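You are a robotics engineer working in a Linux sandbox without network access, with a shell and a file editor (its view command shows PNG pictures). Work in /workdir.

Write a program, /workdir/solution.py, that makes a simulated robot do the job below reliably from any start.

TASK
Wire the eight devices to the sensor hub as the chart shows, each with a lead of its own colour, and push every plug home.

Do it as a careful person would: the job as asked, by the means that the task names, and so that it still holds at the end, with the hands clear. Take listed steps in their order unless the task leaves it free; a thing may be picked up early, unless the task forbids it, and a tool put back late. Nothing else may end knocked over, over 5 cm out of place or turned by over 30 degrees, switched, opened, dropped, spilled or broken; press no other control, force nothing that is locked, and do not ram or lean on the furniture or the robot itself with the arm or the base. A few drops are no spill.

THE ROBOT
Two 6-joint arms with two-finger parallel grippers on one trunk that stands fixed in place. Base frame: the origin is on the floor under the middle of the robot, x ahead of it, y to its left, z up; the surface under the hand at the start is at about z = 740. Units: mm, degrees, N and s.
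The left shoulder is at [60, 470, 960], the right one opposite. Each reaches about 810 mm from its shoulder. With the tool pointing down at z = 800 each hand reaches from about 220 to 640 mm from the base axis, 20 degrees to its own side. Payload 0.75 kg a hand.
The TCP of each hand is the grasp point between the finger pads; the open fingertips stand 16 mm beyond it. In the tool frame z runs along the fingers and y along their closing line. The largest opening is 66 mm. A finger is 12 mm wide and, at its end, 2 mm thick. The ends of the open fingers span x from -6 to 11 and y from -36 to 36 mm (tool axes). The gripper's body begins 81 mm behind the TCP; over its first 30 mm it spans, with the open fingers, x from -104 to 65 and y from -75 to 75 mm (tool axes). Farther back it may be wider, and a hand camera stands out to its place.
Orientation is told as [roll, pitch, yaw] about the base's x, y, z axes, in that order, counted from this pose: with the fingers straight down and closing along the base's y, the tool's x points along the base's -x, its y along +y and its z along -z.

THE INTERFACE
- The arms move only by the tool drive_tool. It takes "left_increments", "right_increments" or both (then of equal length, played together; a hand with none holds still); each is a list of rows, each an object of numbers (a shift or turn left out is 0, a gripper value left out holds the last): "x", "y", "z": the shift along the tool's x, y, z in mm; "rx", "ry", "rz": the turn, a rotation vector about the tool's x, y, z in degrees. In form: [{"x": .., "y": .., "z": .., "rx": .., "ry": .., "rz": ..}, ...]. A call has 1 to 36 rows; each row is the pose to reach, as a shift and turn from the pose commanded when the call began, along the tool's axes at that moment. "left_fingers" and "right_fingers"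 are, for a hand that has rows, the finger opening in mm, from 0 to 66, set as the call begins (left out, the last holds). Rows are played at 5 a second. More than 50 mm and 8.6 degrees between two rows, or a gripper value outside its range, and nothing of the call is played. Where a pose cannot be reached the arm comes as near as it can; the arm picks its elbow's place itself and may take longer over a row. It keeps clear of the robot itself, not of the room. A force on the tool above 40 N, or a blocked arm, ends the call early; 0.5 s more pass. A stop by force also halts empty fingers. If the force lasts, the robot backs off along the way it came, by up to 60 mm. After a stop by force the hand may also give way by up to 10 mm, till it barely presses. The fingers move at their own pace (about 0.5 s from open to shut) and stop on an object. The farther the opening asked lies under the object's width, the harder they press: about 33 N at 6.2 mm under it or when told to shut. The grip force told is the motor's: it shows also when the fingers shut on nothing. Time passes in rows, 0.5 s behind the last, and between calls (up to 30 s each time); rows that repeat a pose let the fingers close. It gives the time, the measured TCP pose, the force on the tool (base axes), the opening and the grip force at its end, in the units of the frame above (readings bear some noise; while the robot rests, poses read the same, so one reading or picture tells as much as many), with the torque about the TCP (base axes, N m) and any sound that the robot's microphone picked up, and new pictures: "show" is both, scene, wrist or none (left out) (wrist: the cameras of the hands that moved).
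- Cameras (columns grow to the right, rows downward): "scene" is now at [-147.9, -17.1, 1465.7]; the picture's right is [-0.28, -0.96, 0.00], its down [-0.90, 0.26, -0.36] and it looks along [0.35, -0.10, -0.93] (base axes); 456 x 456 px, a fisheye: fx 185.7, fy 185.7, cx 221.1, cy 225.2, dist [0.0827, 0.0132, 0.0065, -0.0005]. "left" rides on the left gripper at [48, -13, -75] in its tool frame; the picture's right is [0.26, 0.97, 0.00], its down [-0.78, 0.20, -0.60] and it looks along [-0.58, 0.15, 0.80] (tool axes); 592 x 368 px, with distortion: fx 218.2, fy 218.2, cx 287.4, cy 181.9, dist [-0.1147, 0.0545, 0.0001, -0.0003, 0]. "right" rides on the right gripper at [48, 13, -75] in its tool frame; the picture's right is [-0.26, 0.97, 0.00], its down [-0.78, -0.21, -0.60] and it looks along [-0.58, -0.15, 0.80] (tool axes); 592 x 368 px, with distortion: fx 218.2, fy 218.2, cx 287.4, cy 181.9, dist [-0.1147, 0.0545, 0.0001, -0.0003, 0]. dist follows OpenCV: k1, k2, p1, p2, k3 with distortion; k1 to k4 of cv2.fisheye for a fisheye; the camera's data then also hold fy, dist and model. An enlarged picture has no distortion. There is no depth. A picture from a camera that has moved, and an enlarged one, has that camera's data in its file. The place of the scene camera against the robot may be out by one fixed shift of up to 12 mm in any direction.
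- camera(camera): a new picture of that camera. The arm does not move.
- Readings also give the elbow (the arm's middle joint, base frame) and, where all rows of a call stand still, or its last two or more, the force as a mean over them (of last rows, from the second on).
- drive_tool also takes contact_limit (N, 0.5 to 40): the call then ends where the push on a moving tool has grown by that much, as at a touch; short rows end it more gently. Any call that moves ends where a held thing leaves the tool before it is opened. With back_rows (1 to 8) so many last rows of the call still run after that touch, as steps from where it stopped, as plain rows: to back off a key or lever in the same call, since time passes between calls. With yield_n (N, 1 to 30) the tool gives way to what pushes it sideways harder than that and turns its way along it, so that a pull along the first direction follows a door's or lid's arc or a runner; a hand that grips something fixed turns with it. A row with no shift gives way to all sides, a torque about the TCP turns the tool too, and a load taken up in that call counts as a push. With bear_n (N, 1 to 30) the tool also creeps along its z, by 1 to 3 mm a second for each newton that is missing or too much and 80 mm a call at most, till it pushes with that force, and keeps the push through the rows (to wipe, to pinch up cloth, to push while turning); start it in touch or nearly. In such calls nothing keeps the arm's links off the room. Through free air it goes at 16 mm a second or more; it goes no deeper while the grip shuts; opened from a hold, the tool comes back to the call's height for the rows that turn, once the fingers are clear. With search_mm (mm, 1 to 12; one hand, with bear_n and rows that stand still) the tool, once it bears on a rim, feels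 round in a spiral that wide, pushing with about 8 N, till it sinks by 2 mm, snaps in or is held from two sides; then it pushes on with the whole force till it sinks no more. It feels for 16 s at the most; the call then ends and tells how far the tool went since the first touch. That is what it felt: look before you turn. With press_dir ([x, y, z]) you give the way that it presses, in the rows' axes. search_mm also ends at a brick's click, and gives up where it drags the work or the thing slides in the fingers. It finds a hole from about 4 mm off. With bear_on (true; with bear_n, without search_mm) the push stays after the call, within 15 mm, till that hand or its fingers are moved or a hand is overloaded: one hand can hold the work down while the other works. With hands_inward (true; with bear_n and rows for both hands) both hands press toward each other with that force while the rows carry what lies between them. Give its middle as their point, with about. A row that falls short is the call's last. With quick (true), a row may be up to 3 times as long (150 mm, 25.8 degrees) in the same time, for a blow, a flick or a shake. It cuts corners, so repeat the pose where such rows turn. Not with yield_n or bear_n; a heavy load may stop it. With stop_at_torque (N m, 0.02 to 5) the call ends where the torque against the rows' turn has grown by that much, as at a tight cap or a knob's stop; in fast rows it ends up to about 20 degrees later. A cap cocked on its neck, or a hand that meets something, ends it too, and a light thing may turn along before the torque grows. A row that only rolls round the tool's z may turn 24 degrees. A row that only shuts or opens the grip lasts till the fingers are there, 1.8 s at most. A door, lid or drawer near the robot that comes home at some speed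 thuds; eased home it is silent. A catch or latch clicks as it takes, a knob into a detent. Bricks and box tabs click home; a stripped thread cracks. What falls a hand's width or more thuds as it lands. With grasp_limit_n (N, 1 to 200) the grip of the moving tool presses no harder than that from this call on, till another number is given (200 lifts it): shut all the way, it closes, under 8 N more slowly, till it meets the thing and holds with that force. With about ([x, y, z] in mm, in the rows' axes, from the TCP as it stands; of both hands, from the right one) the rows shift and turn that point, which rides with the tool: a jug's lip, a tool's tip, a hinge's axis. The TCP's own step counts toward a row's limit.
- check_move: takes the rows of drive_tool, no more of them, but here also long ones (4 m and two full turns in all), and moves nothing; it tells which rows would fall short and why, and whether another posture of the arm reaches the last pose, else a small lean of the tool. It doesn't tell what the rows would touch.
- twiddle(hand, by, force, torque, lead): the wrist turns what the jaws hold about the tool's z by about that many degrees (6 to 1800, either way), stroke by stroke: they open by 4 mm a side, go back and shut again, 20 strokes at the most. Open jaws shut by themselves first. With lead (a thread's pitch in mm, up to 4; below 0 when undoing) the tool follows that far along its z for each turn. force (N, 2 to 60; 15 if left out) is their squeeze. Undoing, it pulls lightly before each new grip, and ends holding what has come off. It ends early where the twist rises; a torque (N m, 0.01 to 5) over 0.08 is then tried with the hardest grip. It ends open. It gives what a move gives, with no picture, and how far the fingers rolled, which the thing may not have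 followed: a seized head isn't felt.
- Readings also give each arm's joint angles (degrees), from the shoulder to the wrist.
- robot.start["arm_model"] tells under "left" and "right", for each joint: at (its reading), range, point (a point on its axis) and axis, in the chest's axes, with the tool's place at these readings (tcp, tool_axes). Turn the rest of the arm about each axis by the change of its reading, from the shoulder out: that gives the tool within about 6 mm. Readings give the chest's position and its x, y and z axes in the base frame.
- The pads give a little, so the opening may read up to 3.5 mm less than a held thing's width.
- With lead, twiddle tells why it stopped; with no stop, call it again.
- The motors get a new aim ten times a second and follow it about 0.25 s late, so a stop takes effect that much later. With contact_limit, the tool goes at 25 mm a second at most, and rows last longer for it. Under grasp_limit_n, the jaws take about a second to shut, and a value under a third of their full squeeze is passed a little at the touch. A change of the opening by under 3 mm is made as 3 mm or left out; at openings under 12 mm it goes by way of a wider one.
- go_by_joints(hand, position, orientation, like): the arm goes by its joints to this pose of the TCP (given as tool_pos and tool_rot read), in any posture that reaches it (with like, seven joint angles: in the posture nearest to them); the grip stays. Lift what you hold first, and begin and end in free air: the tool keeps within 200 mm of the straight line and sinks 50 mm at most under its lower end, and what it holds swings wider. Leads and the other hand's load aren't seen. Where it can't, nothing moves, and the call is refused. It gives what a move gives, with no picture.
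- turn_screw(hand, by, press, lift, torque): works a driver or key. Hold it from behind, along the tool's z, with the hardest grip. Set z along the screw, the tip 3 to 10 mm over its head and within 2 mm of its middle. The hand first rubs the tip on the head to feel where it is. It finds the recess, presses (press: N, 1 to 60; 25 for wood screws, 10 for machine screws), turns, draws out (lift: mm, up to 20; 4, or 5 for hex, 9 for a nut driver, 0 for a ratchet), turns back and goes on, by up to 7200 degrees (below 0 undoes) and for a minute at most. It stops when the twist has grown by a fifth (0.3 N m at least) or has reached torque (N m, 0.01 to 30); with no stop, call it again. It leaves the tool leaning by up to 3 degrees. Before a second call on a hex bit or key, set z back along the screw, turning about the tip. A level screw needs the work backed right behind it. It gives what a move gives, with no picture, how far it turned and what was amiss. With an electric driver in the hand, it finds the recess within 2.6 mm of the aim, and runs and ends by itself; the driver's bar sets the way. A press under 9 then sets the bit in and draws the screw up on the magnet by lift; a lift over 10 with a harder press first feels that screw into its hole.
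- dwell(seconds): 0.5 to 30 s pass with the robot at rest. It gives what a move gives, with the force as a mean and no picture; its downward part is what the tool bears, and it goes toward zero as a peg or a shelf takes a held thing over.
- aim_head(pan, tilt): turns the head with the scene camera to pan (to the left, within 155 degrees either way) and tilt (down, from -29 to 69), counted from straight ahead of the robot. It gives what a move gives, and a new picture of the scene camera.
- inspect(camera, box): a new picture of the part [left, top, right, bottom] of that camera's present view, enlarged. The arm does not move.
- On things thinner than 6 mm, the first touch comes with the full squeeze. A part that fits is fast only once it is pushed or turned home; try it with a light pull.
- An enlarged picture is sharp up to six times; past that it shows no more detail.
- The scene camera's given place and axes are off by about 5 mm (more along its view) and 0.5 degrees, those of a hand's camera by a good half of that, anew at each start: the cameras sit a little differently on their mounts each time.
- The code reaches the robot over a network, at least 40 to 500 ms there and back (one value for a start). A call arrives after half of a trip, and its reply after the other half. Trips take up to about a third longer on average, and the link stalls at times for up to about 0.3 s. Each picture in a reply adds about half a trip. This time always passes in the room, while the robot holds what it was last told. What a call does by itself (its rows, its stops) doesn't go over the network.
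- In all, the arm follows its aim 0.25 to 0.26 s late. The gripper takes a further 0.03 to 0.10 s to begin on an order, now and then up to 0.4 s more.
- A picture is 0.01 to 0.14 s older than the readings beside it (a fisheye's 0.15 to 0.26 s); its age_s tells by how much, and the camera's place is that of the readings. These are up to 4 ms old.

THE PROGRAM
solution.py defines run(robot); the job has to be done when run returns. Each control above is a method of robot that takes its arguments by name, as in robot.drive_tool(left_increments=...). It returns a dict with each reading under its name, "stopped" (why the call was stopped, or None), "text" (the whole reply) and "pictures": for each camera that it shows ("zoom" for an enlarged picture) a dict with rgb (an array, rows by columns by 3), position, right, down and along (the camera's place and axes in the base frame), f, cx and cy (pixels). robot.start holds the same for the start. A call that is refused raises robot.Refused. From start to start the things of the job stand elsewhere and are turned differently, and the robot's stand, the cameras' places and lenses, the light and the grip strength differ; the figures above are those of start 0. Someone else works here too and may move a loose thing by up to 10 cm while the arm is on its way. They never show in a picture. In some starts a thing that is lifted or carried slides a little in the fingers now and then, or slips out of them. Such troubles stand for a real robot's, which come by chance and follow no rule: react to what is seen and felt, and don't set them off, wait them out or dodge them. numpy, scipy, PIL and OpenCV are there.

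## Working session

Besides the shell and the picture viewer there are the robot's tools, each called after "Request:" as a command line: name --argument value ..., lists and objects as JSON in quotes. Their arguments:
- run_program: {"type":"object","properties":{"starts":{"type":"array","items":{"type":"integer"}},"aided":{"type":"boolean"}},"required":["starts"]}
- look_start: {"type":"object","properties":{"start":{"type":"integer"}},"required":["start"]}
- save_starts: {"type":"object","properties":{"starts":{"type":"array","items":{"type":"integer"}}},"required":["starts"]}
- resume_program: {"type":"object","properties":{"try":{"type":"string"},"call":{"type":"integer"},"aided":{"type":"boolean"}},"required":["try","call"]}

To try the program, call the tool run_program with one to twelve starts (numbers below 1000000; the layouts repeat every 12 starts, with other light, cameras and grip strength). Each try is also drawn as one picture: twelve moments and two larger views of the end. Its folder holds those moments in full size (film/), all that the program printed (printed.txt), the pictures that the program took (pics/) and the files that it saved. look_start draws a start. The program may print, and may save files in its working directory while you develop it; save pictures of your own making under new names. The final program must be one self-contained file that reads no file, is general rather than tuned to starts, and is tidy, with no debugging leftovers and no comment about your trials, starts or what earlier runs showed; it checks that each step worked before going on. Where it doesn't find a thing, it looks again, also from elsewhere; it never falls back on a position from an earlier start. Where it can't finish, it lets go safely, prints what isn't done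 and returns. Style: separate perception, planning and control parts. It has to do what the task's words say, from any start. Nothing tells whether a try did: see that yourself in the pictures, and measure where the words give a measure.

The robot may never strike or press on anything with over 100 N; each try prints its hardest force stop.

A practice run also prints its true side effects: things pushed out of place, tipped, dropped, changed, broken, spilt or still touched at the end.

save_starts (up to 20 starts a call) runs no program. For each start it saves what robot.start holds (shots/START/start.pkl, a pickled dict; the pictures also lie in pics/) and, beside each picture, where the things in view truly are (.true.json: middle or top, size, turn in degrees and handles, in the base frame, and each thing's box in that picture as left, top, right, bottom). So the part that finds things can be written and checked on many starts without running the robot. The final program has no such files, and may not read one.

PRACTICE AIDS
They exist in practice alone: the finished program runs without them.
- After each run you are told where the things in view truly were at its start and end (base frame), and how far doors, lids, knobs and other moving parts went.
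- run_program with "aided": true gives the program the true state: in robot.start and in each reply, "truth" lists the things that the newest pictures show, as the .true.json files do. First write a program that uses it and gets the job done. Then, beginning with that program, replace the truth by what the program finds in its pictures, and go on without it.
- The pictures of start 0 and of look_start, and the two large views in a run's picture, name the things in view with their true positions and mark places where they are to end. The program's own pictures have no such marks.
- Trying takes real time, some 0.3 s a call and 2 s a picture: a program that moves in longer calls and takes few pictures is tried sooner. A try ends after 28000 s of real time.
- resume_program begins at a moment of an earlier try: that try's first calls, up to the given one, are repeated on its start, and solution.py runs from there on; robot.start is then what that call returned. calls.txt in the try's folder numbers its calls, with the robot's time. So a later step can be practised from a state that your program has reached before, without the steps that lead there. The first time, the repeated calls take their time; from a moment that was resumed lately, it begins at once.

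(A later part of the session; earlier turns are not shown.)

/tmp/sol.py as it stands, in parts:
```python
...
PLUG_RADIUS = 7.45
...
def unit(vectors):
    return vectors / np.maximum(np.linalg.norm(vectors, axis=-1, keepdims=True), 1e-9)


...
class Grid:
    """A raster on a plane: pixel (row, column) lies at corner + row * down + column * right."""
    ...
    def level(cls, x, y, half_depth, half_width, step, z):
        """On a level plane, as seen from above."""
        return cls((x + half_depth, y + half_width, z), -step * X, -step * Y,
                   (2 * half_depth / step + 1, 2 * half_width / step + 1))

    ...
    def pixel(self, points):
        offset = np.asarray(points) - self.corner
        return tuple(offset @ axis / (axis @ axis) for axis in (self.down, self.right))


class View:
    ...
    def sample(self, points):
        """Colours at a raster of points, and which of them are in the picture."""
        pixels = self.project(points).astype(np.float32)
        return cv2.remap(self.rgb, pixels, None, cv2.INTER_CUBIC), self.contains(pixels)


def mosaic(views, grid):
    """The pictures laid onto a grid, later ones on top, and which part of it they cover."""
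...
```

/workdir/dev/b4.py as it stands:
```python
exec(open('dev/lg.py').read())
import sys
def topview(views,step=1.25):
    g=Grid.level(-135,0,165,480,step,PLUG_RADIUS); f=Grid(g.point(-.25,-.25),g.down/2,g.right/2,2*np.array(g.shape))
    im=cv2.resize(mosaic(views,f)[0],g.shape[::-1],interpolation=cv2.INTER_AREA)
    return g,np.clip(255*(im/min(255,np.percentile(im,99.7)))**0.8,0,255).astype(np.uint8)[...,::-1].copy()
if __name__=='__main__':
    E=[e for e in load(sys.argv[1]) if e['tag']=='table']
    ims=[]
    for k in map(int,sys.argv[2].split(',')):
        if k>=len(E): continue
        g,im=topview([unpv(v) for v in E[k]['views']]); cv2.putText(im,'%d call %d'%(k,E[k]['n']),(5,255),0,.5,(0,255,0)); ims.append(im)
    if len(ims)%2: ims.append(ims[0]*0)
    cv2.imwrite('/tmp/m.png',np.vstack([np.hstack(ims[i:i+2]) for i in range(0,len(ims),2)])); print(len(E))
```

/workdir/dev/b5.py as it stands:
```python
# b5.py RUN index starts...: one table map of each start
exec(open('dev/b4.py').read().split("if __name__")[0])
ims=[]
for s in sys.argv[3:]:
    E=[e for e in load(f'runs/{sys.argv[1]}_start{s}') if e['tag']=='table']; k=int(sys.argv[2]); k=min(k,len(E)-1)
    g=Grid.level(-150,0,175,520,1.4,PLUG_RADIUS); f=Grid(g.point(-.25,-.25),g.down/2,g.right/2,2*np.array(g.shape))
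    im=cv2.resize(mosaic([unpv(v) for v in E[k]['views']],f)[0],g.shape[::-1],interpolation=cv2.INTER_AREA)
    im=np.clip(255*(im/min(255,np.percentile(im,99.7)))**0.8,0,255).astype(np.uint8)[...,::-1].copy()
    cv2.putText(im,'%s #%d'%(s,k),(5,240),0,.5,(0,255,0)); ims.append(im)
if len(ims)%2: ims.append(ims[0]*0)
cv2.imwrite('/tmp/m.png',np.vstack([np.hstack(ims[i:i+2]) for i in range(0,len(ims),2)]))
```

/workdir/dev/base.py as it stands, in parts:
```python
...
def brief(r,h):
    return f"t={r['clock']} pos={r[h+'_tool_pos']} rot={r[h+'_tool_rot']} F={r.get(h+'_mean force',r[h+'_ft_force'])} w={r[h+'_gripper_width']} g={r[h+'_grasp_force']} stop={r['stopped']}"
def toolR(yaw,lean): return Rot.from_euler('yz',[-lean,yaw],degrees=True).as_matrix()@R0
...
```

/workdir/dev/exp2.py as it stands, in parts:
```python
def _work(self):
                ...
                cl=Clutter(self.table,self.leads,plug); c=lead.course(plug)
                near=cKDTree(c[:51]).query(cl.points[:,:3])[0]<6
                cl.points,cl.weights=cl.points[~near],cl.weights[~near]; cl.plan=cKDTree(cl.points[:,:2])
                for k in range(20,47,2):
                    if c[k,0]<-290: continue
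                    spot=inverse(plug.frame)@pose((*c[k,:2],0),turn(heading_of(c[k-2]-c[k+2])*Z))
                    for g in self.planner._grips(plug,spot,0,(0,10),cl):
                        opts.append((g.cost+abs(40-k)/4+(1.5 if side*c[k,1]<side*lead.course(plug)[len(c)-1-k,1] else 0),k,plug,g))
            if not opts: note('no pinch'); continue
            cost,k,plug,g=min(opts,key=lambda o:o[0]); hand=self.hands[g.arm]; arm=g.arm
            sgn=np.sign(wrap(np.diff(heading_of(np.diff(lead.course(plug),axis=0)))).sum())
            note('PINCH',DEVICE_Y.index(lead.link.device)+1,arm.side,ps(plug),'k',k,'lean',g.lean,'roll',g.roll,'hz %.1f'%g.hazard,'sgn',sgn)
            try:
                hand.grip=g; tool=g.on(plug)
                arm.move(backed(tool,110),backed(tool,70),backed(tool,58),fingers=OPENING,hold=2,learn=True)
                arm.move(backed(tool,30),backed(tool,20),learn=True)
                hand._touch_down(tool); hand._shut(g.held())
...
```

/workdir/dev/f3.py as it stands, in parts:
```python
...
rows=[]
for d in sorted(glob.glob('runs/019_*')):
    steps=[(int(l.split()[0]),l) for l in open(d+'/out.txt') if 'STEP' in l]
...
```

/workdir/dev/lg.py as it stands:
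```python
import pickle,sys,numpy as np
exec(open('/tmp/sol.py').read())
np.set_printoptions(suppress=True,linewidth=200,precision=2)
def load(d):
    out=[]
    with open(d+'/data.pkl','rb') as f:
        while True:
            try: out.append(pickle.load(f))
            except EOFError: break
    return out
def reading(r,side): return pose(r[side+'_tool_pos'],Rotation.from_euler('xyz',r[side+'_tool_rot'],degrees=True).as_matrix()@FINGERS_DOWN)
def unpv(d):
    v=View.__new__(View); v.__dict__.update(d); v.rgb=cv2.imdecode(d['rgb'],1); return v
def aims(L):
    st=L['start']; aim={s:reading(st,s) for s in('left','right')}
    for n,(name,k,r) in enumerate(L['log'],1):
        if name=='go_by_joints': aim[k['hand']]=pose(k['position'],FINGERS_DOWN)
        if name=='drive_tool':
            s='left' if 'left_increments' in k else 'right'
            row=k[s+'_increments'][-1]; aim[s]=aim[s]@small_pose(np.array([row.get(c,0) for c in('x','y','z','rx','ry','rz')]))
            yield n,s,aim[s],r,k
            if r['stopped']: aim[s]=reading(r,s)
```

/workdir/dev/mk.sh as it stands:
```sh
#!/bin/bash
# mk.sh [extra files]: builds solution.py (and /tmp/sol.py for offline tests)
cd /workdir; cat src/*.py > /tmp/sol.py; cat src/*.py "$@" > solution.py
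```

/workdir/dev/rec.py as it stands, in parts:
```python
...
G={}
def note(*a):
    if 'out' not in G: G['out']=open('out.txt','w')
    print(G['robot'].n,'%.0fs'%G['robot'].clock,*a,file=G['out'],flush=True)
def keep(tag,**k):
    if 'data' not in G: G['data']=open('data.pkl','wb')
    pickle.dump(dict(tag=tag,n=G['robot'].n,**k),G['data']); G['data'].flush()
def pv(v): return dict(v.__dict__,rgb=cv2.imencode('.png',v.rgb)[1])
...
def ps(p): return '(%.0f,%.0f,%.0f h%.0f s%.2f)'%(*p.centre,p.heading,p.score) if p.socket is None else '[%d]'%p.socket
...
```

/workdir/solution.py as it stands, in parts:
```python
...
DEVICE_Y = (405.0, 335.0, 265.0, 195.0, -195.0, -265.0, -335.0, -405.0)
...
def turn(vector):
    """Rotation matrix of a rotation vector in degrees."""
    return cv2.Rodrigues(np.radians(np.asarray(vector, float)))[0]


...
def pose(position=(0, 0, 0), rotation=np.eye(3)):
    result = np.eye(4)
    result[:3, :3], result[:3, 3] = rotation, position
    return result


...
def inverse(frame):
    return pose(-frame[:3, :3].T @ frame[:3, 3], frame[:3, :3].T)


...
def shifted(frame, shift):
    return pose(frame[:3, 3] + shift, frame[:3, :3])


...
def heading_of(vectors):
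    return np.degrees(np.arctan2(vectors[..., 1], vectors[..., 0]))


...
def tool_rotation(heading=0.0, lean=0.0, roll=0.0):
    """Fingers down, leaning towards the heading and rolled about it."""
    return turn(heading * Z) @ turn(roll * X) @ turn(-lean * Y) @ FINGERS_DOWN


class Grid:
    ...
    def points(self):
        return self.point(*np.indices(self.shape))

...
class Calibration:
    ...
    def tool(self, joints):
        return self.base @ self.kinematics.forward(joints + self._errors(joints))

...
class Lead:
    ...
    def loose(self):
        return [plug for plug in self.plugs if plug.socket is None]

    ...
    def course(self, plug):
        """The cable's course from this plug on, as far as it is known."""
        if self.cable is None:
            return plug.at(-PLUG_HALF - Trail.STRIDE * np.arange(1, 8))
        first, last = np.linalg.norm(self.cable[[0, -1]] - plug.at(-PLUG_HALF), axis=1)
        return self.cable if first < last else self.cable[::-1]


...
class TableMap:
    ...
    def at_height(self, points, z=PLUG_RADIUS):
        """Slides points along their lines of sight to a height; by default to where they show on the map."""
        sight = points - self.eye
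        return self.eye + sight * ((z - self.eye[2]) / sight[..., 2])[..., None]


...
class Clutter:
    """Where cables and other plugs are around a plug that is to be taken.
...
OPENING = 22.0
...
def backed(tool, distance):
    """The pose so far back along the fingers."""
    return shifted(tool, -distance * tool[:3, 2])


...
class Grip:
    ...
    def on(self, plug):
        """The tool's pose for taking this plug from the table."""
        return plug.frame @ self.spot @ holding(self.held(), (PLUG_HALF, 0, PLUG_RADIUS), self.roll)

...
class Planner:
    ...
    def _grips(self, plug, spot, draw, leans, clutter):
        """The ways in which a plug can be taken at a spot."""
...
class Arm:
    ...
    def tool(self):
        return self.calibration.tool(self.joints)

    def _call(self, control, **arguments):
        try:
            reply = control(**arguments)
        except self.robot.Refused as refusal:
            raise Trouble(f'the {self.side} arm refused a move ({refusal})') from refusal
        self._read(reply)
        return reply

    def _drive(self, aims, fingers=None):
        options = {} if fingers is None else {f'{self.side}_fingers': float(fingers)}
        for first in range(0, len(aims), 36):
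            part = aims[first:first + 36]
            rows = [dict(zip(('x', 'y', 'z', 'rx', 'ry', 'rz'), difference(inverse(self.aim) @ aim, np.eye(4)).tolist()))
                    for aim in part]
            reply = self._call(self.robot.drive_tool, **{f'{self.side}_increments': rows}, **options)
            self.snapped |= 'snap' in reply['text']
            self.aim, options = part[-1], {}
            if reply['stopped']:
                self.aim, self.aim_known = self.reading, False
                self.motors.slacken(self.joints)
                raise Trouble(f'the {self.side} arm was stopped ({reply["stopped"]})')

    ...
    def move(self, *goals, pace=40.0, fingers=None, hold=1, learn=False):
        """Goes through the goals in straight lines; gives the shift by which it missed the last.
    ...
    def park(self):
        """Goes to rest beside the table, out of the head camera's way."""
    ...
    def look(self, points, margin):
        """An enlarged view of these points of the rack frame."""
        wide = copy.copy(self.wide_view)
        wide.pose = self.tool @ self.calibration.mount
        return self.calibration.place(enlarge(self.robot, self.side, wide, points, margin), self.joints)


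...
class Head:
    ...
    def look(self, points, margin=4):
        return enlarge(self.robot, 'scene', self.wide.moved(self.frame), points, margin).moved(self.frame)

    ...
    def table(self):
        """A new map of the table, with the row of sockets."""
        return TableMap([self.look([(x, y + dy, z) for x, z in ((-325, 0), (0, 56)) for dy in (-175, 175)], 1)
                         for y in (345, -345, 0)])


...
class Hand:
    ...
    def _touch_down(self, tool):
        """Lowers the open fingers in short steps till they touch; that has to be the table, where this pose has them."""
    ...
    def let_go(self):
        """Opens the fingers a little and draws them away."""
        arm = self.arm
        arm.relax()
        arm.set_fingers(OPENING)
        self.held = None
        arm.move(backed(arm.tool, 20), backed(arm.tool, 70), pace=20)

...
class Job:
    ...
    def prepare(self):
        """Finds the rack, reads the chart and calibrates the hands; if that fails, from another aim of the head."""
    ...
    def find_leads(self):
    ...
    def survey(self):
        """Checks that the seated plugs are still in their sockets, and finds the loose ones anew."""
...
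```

```bash
cd /workdir; cat > dev/exp3.py <<'E'


def _crossing(c):
    if c is None: return None
    d=np.linalg.norm(c[:,None]-c,axis=2); i,j=np.indices(d.shape); d[j-i<15]=99
    i,j=np.unravel_index(d.argmin(),d.shape)
    return (i,j) if d[i,j]<5 else None
def _work(self):
    self.prepare(); self.find_leads()
    cs=[]
    for lead in self.leads:
        x=_crossing(lead.cable)
        if x: cs.append((lead.cable,x[0],lead.cable,x[1]))
    for a,b in itertools.combinations(self.leads,2):
        if a.colour==b.colour:
            d=np.linalg.norm(a.cable[:,None]-b.cable,axis=2); i,j=np.unravel_index(d.argmin(),d.shape)
            if d[i,j]<4: cs.append((a.cable,i,b.cable,j))
    for a,i,b,j in cs:
        p=self.table.at_height((a[i]+b[j])/2,5.); arm=self.arms[0 if p[1]>0 else 1]
        if p[0]<-285: continue
        note('CROSS',p,i,j)
        vs=[]
        for dy in (0,50*arm.sign):
            arm.move(pose((p[0]-0,p[1]+dy,130),tool_rotation(0,0)),pose((p[0],p[1]+dy,70),tool_rotation(0,0)),hold=2,fingers=66)
            vs.append(pv(arm.look([p+(dx,dy,0) for dx in (-30,30) for dy in (-30,30)],0)))
        arm.park()
        keep('cross',views=vs,head=pv(self.head.look([p+(dx,dy,0) for dx in (-60,60) for dy in (-60,60)])),p=p,a=a,b=b,i=i,j=j)
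    for side,F in ((1,3),(-1,6)):
        mine=sorted((l for l in self.leads if side*l.link.device>0),key=lambda l:-abs(l.link.device))
        for lead in mine:
            if max(p.centre[0] for p in lead.plugs)<-90: continue
            opts=[]
            for plug in lead.loose():
                if not plug.score or lead.cable is None: continue
                cl=Clutter(self.table,self.leads,plug); c=lead.course(plug)
                near=cKDTree(c[:51]).query(cl.points[:,:3])[0]<6
                cl.points,cl.weights=cl.points[~near],cl.weights[~near]; cl.plan=cKDTree(cl.points[:,:2])
                for k in range(20,43,2):
                    spot=inverse(plug.frame)@pose((*c[k,:2],0),turn(heading_of(c[k-2]-c[k+2])*Z))
                    for g in self.planner._grips(plug,spot,0,(0,10),cl):
                        opts.append((g.cost+abs(36-k)/4,k,plug,g))
            if not opts: note('no pinch'); continue
            cost,k,plug,g=min(opts,key=lambda o:o[0]); hand=self.hands[g.arm]; arm=g.arm
            note('PINCH',DEVICE_Y.index(lead.link.device)+1,arm.side,ps(plug),'k',k,'lean',g.lean,'roll',g.roll,'hz %.1f'%g.hazard)
            try:
                hand.grip=g; tool=g.on(plug)
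                arm.move(backed(tool,110),backed(tool,70),backed(tool,58),fingers=OPENING,hold=2,learn=True)
                arm.move(backed(tool,30),backed(tool,20),learn=True)
                hand._touch_down(tool)
                r=arm._call(arm.robot.drive_tool,**{arm.side+'_increments':[{}]*6,arm.side+'_fingers':0,'grasp_limit_n':F})
                note('  shut',arm.width,r[arm.side+'_grasp_force'])
                back=min(max(p.centre[0] for p in lead.plugs)+115,tool[0,3]+290)
                arm.move(shifted(tool,4*Z),shifted(tool,(-back,0,4)),pace=10)
                note('  dragged',arm.width,G['robot'].last[arm.side+'_grasp_force'])
                hand.let_go()
            except Trouble: 
                with contextlib.suppress(Trouble): hand.let_go()
            arm.park(); lead.roam=50; self.survey()
Job.work=_work
E
bash dev/mk.sh dev/rec.py dev/exp3.py; python -m py_compile solution.py
```

```text
(no output)
```

Request:
run_program --starts '[46,47,50,52,53]' --aided true

```text
start 46: the program ran to its end; ended at 195 s after 107 calls; force stops 0; side effects: none; picture: runs/023_start46/film.png
truly, at the start (base frame, mm): yellow lead middle [349.0, 358.0, 745.0]; yellow plug middle [463.0, 386.0, 748.0], turned 112.0 degrees; yellow plug middle [474.0, 348.0, 747.0], turned 83.0 degrees; grey lead middle [362.0, 276.0, 743.0]; grey plug middle [488.0, 248.0, 747.0], turned -110.0 degrees; grey plug middle [471.0, 213.0, 747.0], turned -110.0 degrees; yellow lead middle [288.0, 130.0, 743.0]; yellow plug middle [417.0, 139.0, 747.0], turned -96.0 degrees; yellow plug middle [413.0, 94.0, 747.0], turned -96.0 degrees; grey lead middle [303.0, 61.0, 743.0]; grey plug middle [428.0, 45.0, 747.0], turned -108.0 degrees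; grey plug middle [414.0, 1.0, 747.0], turned -108.0 degrees; grey lead middle [271.0, -98.0, 743.0]; grey plug middle [393.0, -58.0, 747.0], turned -82.0 degrees; grey plug middle [399.0, -104.0, 747.0], turned -82.0 degrees; yellow lead middle [369.0, -162.0, 743.0]
truly, at the end (base frame, mm): yellow lead middle [320.0, 360.0, 745.0]; yellow plug middle [441.0, 379.0, 749.0], turned 102.0 degrees; yellow plug middle [441.0, 355.0, 747.0], turned 84.0 degrees; grey lead middle [353.0, 273.0, 743.0]; grey plug middle [483.0, 250.0, 747.0], turned -107.0 degrees; grey plug middle [463.0, 219.0, 747.0], turned -104.0 degrees; yellow lead middle [288.0, 130.0, 743.0]; yellow plug middle [417.0, 139.0, 747.0], turned -96.0 degrees; yellow plug middle [413.0, 94.0, 747.0], turned -96.0 degrees; grey lead middle [303.0, 61.0, 743.0]; grey plug middle [428.0, 45.0, 747.0], turned -108.0 degrees; grey plug middle [414.0, 1.0, 747.0], turned -108.0 degrees; grey lead middle [271.0, -98.0, 743.0]; grey plug middle [393.0, -58.0, 747.0], turned -82.0 degrees; grey plug middle [399.0, -104.0, 747.0], turned -82.0 degrees; yellow lead middle [369.0, -162.0, 743.0]
Not done: the yellow lead from device 1 from the left to port 2.
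Not done: the grey lead from device 2 from the left to port 4.
Not done: the yellow lead from device 3 from the left to port 5.
Not done: the grey lead from device 4 from the left to port 1.
Not done: the grey lead from device 5 from the left to port 3.
Not done: the yellow lead from device 6 from the left to port 8.
Not done: the grey lead from device 7 from the left to port 6.
Not done: the yellow lead from device 8 from the left to port 7.
0 of 8 devices are wired.

start 47: the program ran to its end; ended at 220 s after 128 calls; force stops 0; side effects: none; picture: runs/023_start47/film.png
truly, at the start (base frame, mm): yellow lead middle [367.0, 347.0, 758.0]; yellow plug middle [457.0, 423.0, 747.0], turned 133.0 degrees; yellow plug middle [488.0, 381.0, 747.0], turned 103.0 degrees; grey lead middle [349.0, 299.0, 755.0]; grey plug middle [469.0, 254.0, 747.0], turned 68.0 degrees; grey plug middle [445.0, 222.0, 747.0], turned 51.0 degrees; yellow lead middle [349.0, 157.0, 743.0]; yellow plug middle [476.0, 133.0, 747.0], turned -111.0 degrees; yellow plug middle [460.0, 90.0, 747.0], turned -111.0 degrees; grey lead middle [304.0, 26.0, 743.0]; grey plug middle [430.0, 26.0, 747.0], turned -100.0 degrees; grey plug middle [422.0, -19.0, 747.0], turned -100.0 degrees; grey lead middle [302.0, -138.0, 743.0]; grey plug middle [396.0, -71.0, 747.0], turned -74.0 degrees; grey plug middle [437.0, -110.0, 747.0], turned -74.0 degrees; yellow lead middle [327.0, -153.0, 748.0]
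truly, at the end (base frame, mm): yellow lead middle [310.0, 374.0, 747.0]; yellow plug middle [404.0, 447.0, 748.0], turned 132.0 degrees; yellow plug middle [431.0, 400.0, 747.0], turned 101.0 degrees; grey lead middle [339.0, 314.0, 750.0]; grey plug middle [457.0, 378.0, 747.0], turned 117.0 degrees; grey plug middle [433.0, 224.0, 748.0], turned 49.0 degrees; yellow lead middle [336.0, 157.0, 743.0]; yellow plug middle [455.0, 144.0, 747.0], turned -113.0 degrees; yellow plug middle [458.0, 91.0, 747.0], turned -111.0 degrees; grey lead middle [304.0, 26.0, 743.0]; grey plug middle [430.0, 26.0, 747.0], turned -100.0 degrees; grey plug middle [422.0, -19.0, 747.0], turned -100.0 degrees; grey lead middle [302.0, -138.0, 743.0]; grey plug middle [396.0, -71.0, 747.0], turned -74.0 degrees; grey plug middle [437.0, -110.0, 747.0], turned -74.0 degrees; yellow lead middle [327.0, -153.0, 748.0]
Not done: the yellow lead from device 1 from the left to port 2.
Not done: the grey lead from device 2 from the left to port 4.
Not done: the yellow lead from device 3 from the left to port 5.
Not done: the grey lead from device 4 from the left to port 1.
Not done: the grey lead from device 5 from the left to port 3.
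Not done: the yellow lead from device 6 from the left to port 8.
Not done: the grey lead from device 7 from the left to port 6.
Not done: the yellow lead from device 8 from the left to port 7.
0 of 8 devices are wired.

start 50: the program ran to its end; ended at 138 s after 86 calls; force stops 0; side effects: none; picture: runs/023_start50/film.png
truly, at the start (base frame, mm): yellow lead middle [354.0, 316.0, 743.0]; yellow plug middle [472.0, 359.0, 747.0], turned -81.0 degrees; yellow plug middle [479.0, 313.0, 747.0], turned -80.0 degrees; grey lead middle [291.0, 185.0, 746.0]; grey plug middle [393.0, 267.0, 747.0], turned -60.0 degrees; grey plug middle [414.0, 218.0, 748.0], turned -62.0 degrees; yellow lead middle [303.0, 210.0, 745.0]; yellow plug middle [421.0, 159.0, 747.0], turned -119.0 degrees; yellow plug middle [393.0, 116.0, 747.0], turned -127.0 degrees; grey lead middle [379.0, 12.0, 743.0]; grey plug middle [471.0, 98.0, 747.0], turned -58.0 degrees; grey lead middle [315.0, -135.0, 743.0]; grey plug middle [428.0, -74.0, 747.0], turned -74.0 degrees; grey plug middle [437.0, -109.0, 747.0], turned -67.0 degrees; yellow lead middle [298.0, -206.0, 744.0]; yellow plug middle [428.0, -198.0, 747.0], turned -91.0 degrees
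truly, at the end (base frame, mm): yellow lead middle [310.0, 308.0, 743.0]; yellow plug middle [432.0, 346.0, 747.0], turned -80.0 degrees; yellow plug middle [434.0, 304.0, 747.0], turned -81.0 degrees; grey lead middle [296.0, 182.0, 745.0]; grey plug middle [394.0, 267.0, 747.0], turned -57.0 degrees; grey plug middle [422.0, 211.0, 747.0], turned -65.0 degrees; yellow lead middle [306.0, 203.0, 745.0]; yellow plug middle [429.0, 155.0, 747.0], turned -120.0 degrees; yellow plug middle [397.0, 114.0, 747.0], turned -127.0 degrees; grey lead middle [370.0, 14.0, 743.0]; grey plug middle [462.0, 93.0, 747.0], turned -62.0 degrees; grey plug middle [492.0, 57.0, 747.0], turned -61.0 degrees; grey lead middle [315.0, -135.0, 743.0]; grey plug middle [428.0, -74.0, 747.0], turned -74.0 degrees; grey plug middle [437.0, -109.0, 747.0], turned -67.0 degrees; yellow lead middle [298.0, -206.0, 744.0]
Not done: the yellow lead from device 1 from the left to port 2.
Not done: the grey lead from device 2 from the left to port 4.
Not done: the yellow lead from device 3 from the left to port 5.
Not done: the grey lead from device 4 from the left to port 1.
Not done: the grey lead from device 5 from the left to port 3.
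Not done: the yellow lead from device 6 from the left to port 8.
Not done: the grey lead from device 7 from the left to port 6.
Not done: the yellow lead from device 8 from the left to port 7.
0 of 8 devices are wired.

start 52: the program ran to its end; ended at 158 s after 102 calls; force stops 0; side effects: none; picture: runs/023_start52/film.png
truly, at the start (base frame, mm): yellow lead middle [322.0, 289.0, 743.0]; yellow plug middle [431.0, 350.0, 747.0], turned -71.0 degrees; yellow plug middle [446.0, 306.0, 747.0], turned -71.0 degrees; grey lead middle [325.0, 264.0, 748.0]; grey plug middle [444.0, 272.0, 748.0], turned 101.0 degrees; grey plug middle [449.0, 233.0, 747.0], turned 73.0 degrees; yellow lead middle [296.0, 163.0, 743.0]; yellow plug middle [422.0, 145.0, 747.0], turned -108.0 degrees; yellow plug middle [413.0, 106.0, 747.0], turned -108.0 degrees; grey lead middle [279.0, 60.0, 743.0]; grey plug middle [404.0, 43.0, 747.0], turned -109.0 degrees; grey plug middle [389.0, -1.0, 747.0], turned -109.0 degrees; grey lead middle [351.0, -42.0, 743.0]; grey plug middle [476.0, -9.0, 747.0], turned -93.0 degrees; grey plug middle [474.0, -55.0, 747.0], turned -93.0 degrees; yellow lead middle [330.0, -122.0, 743.0]
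truly, at the end (base frame, mm): yellow lead middle [322.0, 289.0, 743.0]; yellow plug middle [431.0, 350.0, 747.0], turned -71.0 degrees; yellow plug middle [446.0, 306.0, 747.0], turned -71.0 degrees; grey lead middle [325.0, 264.0, 748.0]; grey plug middle [444.0, 272.0, 748.0], turned 101.0 degrees; grey plug middle [449.0, 233.0, 747.0], turned 73.0 degrees; yellow lead middle [296.0, 163.0, 743.0]; yellow plug middle [422.0, 145.0, 747.0], turned -108.0 degrees; yellow plug middle [413.0, 106.0, 747.0], turned -108.0 degrees; grey lead middle [284.0, 66.0, 743.0]; grey plug middle [404.0, 43.0, 747.0], turned -109.0 degrees; grey plug middle [403.0, 25.0, 747.0], turned -101.0 degrees; grey lead middle [310.0, -45.0, 743.0]; grey plug middle [433.0, -35.0, 747.0], turned -103.0 degrees; grey plug middle [435.0, -52.0, 747.0], turned -95.0 degrees; yellow lead middle [330.0, -122.0, 743.0]
Not done: the yellow lead from device 1 from the left to port 2.
Not done: the grey lead from device 2 from the left to port 4.
Not done: the yellow lead from device 3 from the left to port 5.
Not done: the grey lead from device 4 from the left to port 1.
Not done: the grey lead from device 5 from the left to port 3.
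Not done: the yellow lead from device 6 from the left to port 8.
Not done: the grey lead from device 7 from the left to port 6.
Not done: the yellow lead from device 8 from the left to port 7.
0 of 8 devices are wired.

start 53: the program ran to its end; ended at 214 s after 118 calls; force stops 0; side effects: none; picture: runs/023_start53/film.png
truly, at the start (base frame, mm): yellow lead middle [311.0, 336.0, 743.0]; yellow plug middle [432.0, 370.0, 747.0], turned -85.0 degrees; yellow plug middle [436.0, 324.0, 747.0], turned -85.0 degrees; grey lead middle [369.0, 227.0, 743.0]; grey plug middle [495.0, 249.0, 747.0], turned -90.0 degrees; grey plug middle [495.0, 203.0, 747.0], turned -90.0 degrees; yellow lead middle [336.0, 163.0, 743.0]; yellow plug middle [466.0, 165.0, 747.0], turned -100.0 degrees; yellow plug middle [458.0, 120.0, 747.0], turned -100.0 degrees; grey lead middle [280.0, -19.0, 745.0]; grey plug middle [400.0, 31.0, 747.0], turned -73.0 degrees; grey plug middle [402.0, -16.0, 748.0], turned -79.0 degrees; grey lead middle [333.0, -58.0, 743.0]; grey plug middle [459.0, -71.0, 747.0], turned -105.0 degrees; grey plug middle [448.0, -116.0, 747.0], turned -104.0 degrees; yellow lead middle [283.0, -247.0, 745.0]
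truly, at the end (base frame, mm): yellow lead middle [311.0, 336.0, 743.0]; yellow plug middle [432.0, 370.0, 747.0], turned -85.0 degrees; yellow plug middle [436.0, 324.0, 747.0], turned -85.0 degrees; grey lead middle [308.0, 228.0, 743.0]; grey plug middle [431.0, 249.0, 747.0], turned -88.0 degrees; grey plug middle [436.0, 210.0, 747.0], turned -90.0 degrees; yellow lead middle [317.0, 166.0, 743.0]; yellow plug middle [448.0, 167.0, 747.0], turned -94.0 degrees; yellow plug middle [440.0, 151.0, 747.0], turned -89.0 degrees; grey lead middle [282.0, -14.0, 744.0]; grey plug middle [403.0, 39.0, 747.0], turned -76.0 degrees; grey plug middle [406.0, -37.0, 747.0], turned -89.0 degrees; grey lead middle [333.0, -58.0, 743.0]; grey plug middle [460.0, -71.0, 747.0], turned -106.0 degrees; grey plug middle [448.0, -116.0, 747.0], turned -104.0 degrees; yellow lead middle [267.0, -241.0, 744.0]
Not done: the yellow lead from device 1 from the left to port 2.
Not done: the grey lead from device 2 from the left to port 4.
Not done: the yellow lead from device 3 from the left to port 5.
Not done: the grey lead from device 4 from the left to port 1.
Not done: the grey lead from device 5 from the left to port 3.
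Not done: the yellow lead from device 6 from the left to port 8.
Not done: the grey lead from device 7 from the left to port 6.
Not done: the yellow lead from device 8 from the left to port 7.
0 of 8 devices are wired.
```

```bash
cd /workdir; grep -hE "TROUBLE|no pinch|shut|dragged|CROSS|Error" runs/023_start*/out.txt | cut -c1-100 | awk '{$1="";$2=""; printf "%s;", $0} END{print ""}'; python dev/b5.py 023 99 46 47 50 52 53;  cat > /tmp/e.py <<'E'
exec(open('dev/lg.py').read())
rows=[]
for s in (46,47,50,52,53):
  for e in load(f'runs/023_start{s}'):
    if e['tag']=='cross':
        g=Grid.level(e['p'][0],e['p'][1],28,28,0.28,5.); col=[]
        for v in e['views']+[e['head']]:
            im=mosaic([unpv(v)],g)[0]; col.append(np.clip(255.*im/np.percentile(im,99.5),0,255).astype('uint8')[...,::-1])
        rows.append(np.vstack(col))
cv2.imwrite('/tmp/a.png',np.hstack(rows))
E
python /tmp/e.py
```

```text
  CROSS [-143.12 390.84 5. ] 9 89;  CROSS [-200.49 -441.08 5. ] 12 87;  shut 11.9 2.4;  dragged 3.6 3.8;  shut 17.3 4.1;  dragged 0.0 0.2;  shut 19.0 4.4;  dragged 0.7 0.0;  CROSS [-162.69 390.55 5. ] 18 73;  shut 15.9 1.7;  dragged 3.9 5.7;  TROUBLE the fingers landed on something;  shut 12.0 3.9;  dragged 0.0 11.3;  shut 19.5 4.5;  dragged 0.0 16.9;  shut 8.3 5.4;  dragged 3.6 7.9;  CROSS [-195.24 -413.43 5. ] 14 87;  shut 3.7 5.2;  dragged 3.7 5.0;  shut 18.9 2.7;  dragged 0.0 3.7;  CROSS [-162.02 290.59 5. ] 9 92;  shut 3.7 10.0;  dragged 3.7 10.3;  shut 19.0 5.2;  dragged 0.0 0.1;  shut 4.2 7.1;  dragged 4.0 6.8;  CROSS [-216.94 -0.97 5. ] 12 28;  shut 4.0 4.7;  dragged 4.0 5.2;  shut 13.0 3.5;  dragged 3.8 5.0;  shut 6.8 4.6;  dragged 3.8 7.7;  shut 17.2 4.0;  dragged 0.0 9.4;
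```

View /tmp/a.png

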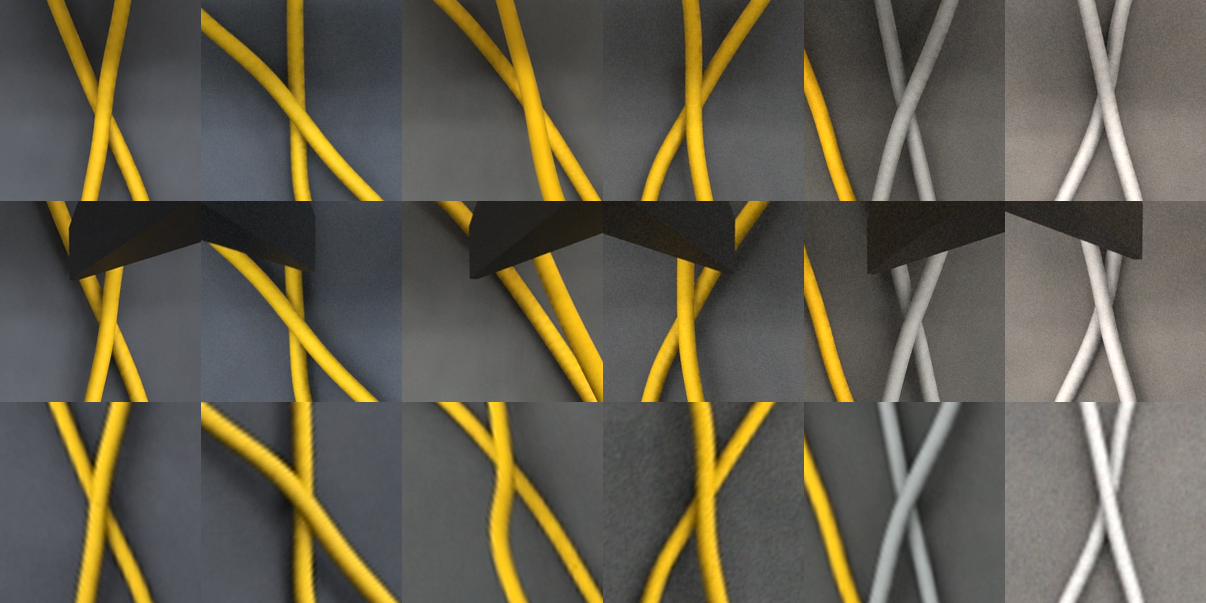

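View /tmp/m.png

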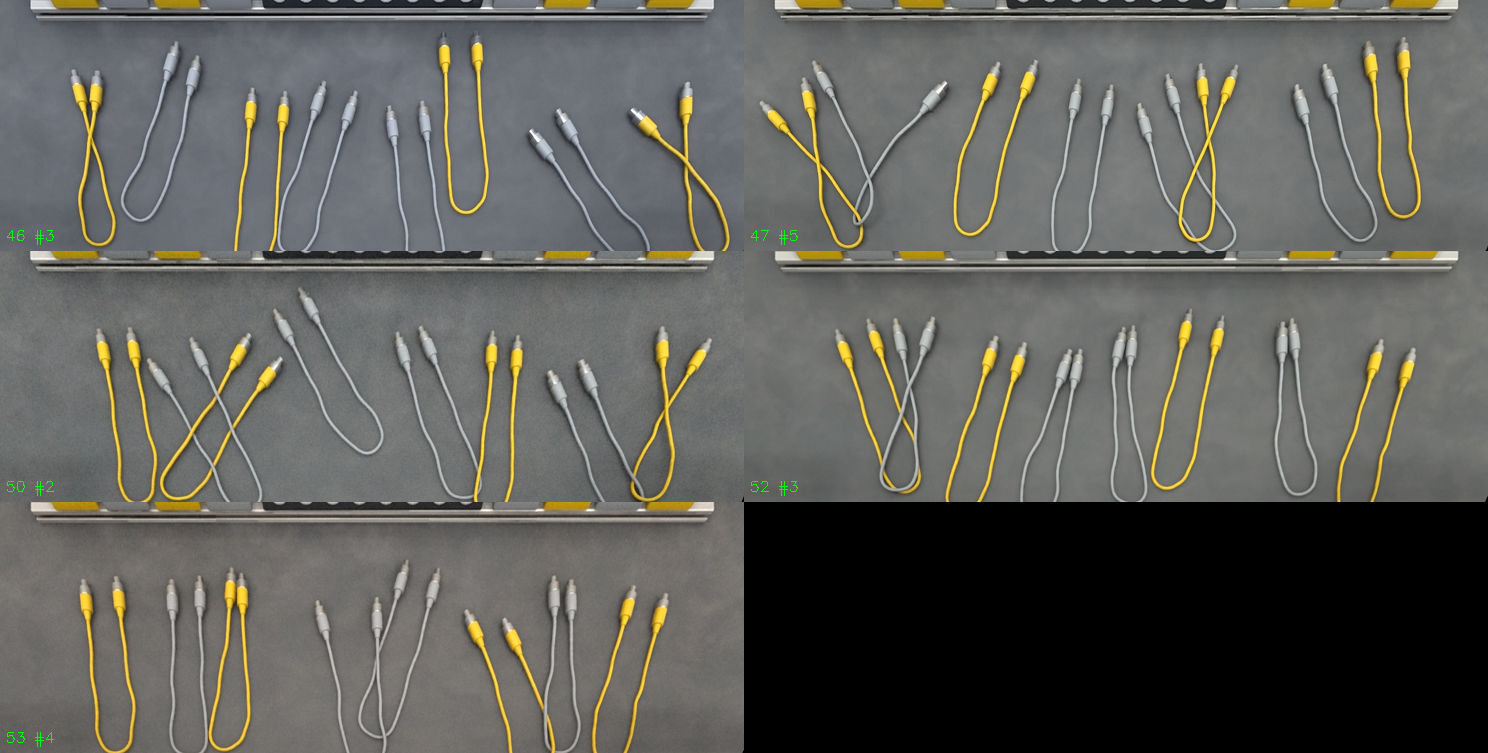

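```bash
cd /workdir; bash dev/mk.sh dev/rec.py; cat > dev/x1.py <<'E'
exec(open('dev/lg.py').read())
import glob
def crossing(c):
    d=np.triu(9-np.linalg.norm(c[:,None]-c,axis=2),15)
    i,j=np.unravel_index(d.argmax(),d.shape)
    return (i,j) if d[i,j]>4 else None
def bright(views,c,k):
    t=np.arange(-4,4.01,0.2); idx=np.arange(len(c)); w=np.abs(idx-k)<=7
    co=np.polyfit(idx[w]-k,c[w],2); line=np.vander(t,3)@co
    n=np.cross(unit(co[1]),Z)
    offs=np.array([a+b*t/4 for a in np.arange(-2,2.1,0.5) for b in np.arange(-2,2.1,0.5)])
    pts=line+offs[...,None]*n
    for v in views[::-1]:
        im,ins=v.sample(pts)
        if ins.all():
            L=np.log(im.max(2)+10.); p=L[L.mean(1).argmax()]
            return np.sort(p)[:8].mean()
    return 0
tiles=[]; seen=set()
for d in sorted(glob.glob('runs/0[12][0-9]_*/data.pkl')):
    d=d[:-9]
    if d<'runs/019': continue
    E=load(d); views=None
    for e in E:
        if e['tag']=='table' and len(e['views'])==3: views=e['views']
        if e['tag']=='leads':
            for l in e['leads']:
                c=l['cable']
                if c is None or any(p[3] is not None for p in l['plugs']): continue
                x=crossing(c)
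                if x is None: continue
                key=(d[-2:],*np.round(c[x[0],:2]/25)); 
                if key in seen or c[x[0],0]<-300: continue
                seen.add(key); V=[unpv(v) for v in views]
                a,b=bright(V,c,x[0]),bright(V,c,x[1]); top=x[0] if a>b else x[1]
                g=Grid.level(*c[x[0],:2],30,24,0.4,PLUG_RADIUS); im=mosaic(V,g)[0]; im=np.clip(255.*im/np.percentile(im,99.5),0,255).astype('uint8')[...,::-1].copy()
                for q in c[[max(top-6,0),max(top-5,0),min(top+5,len(c)-1),min(top+6,len(c)-1)]]:
                    r,cc=g.pixel(q); cv2.circle(im,(int(cc),int(r)),2,(0,0,255),-1)
                cv2.putText(im,'%.2f'%abs(a-b),(2,12),0,.45,(0,255,0)); tiles.append(im)
print(len(tiles)); tiles=tiles[:60]
while len(tiles)%12: tiles.append(tiles[0]*0)
cv2.imwrite('/tmp/a.png',np.vstack([np.hstack(tiles[i:i+12]) for i in range(0,len(tiles),12)]))
E
time python dev/x1.py
```

```text
75
real	0m5.578s
user	0m4.776s
sys	0m0.756s
```

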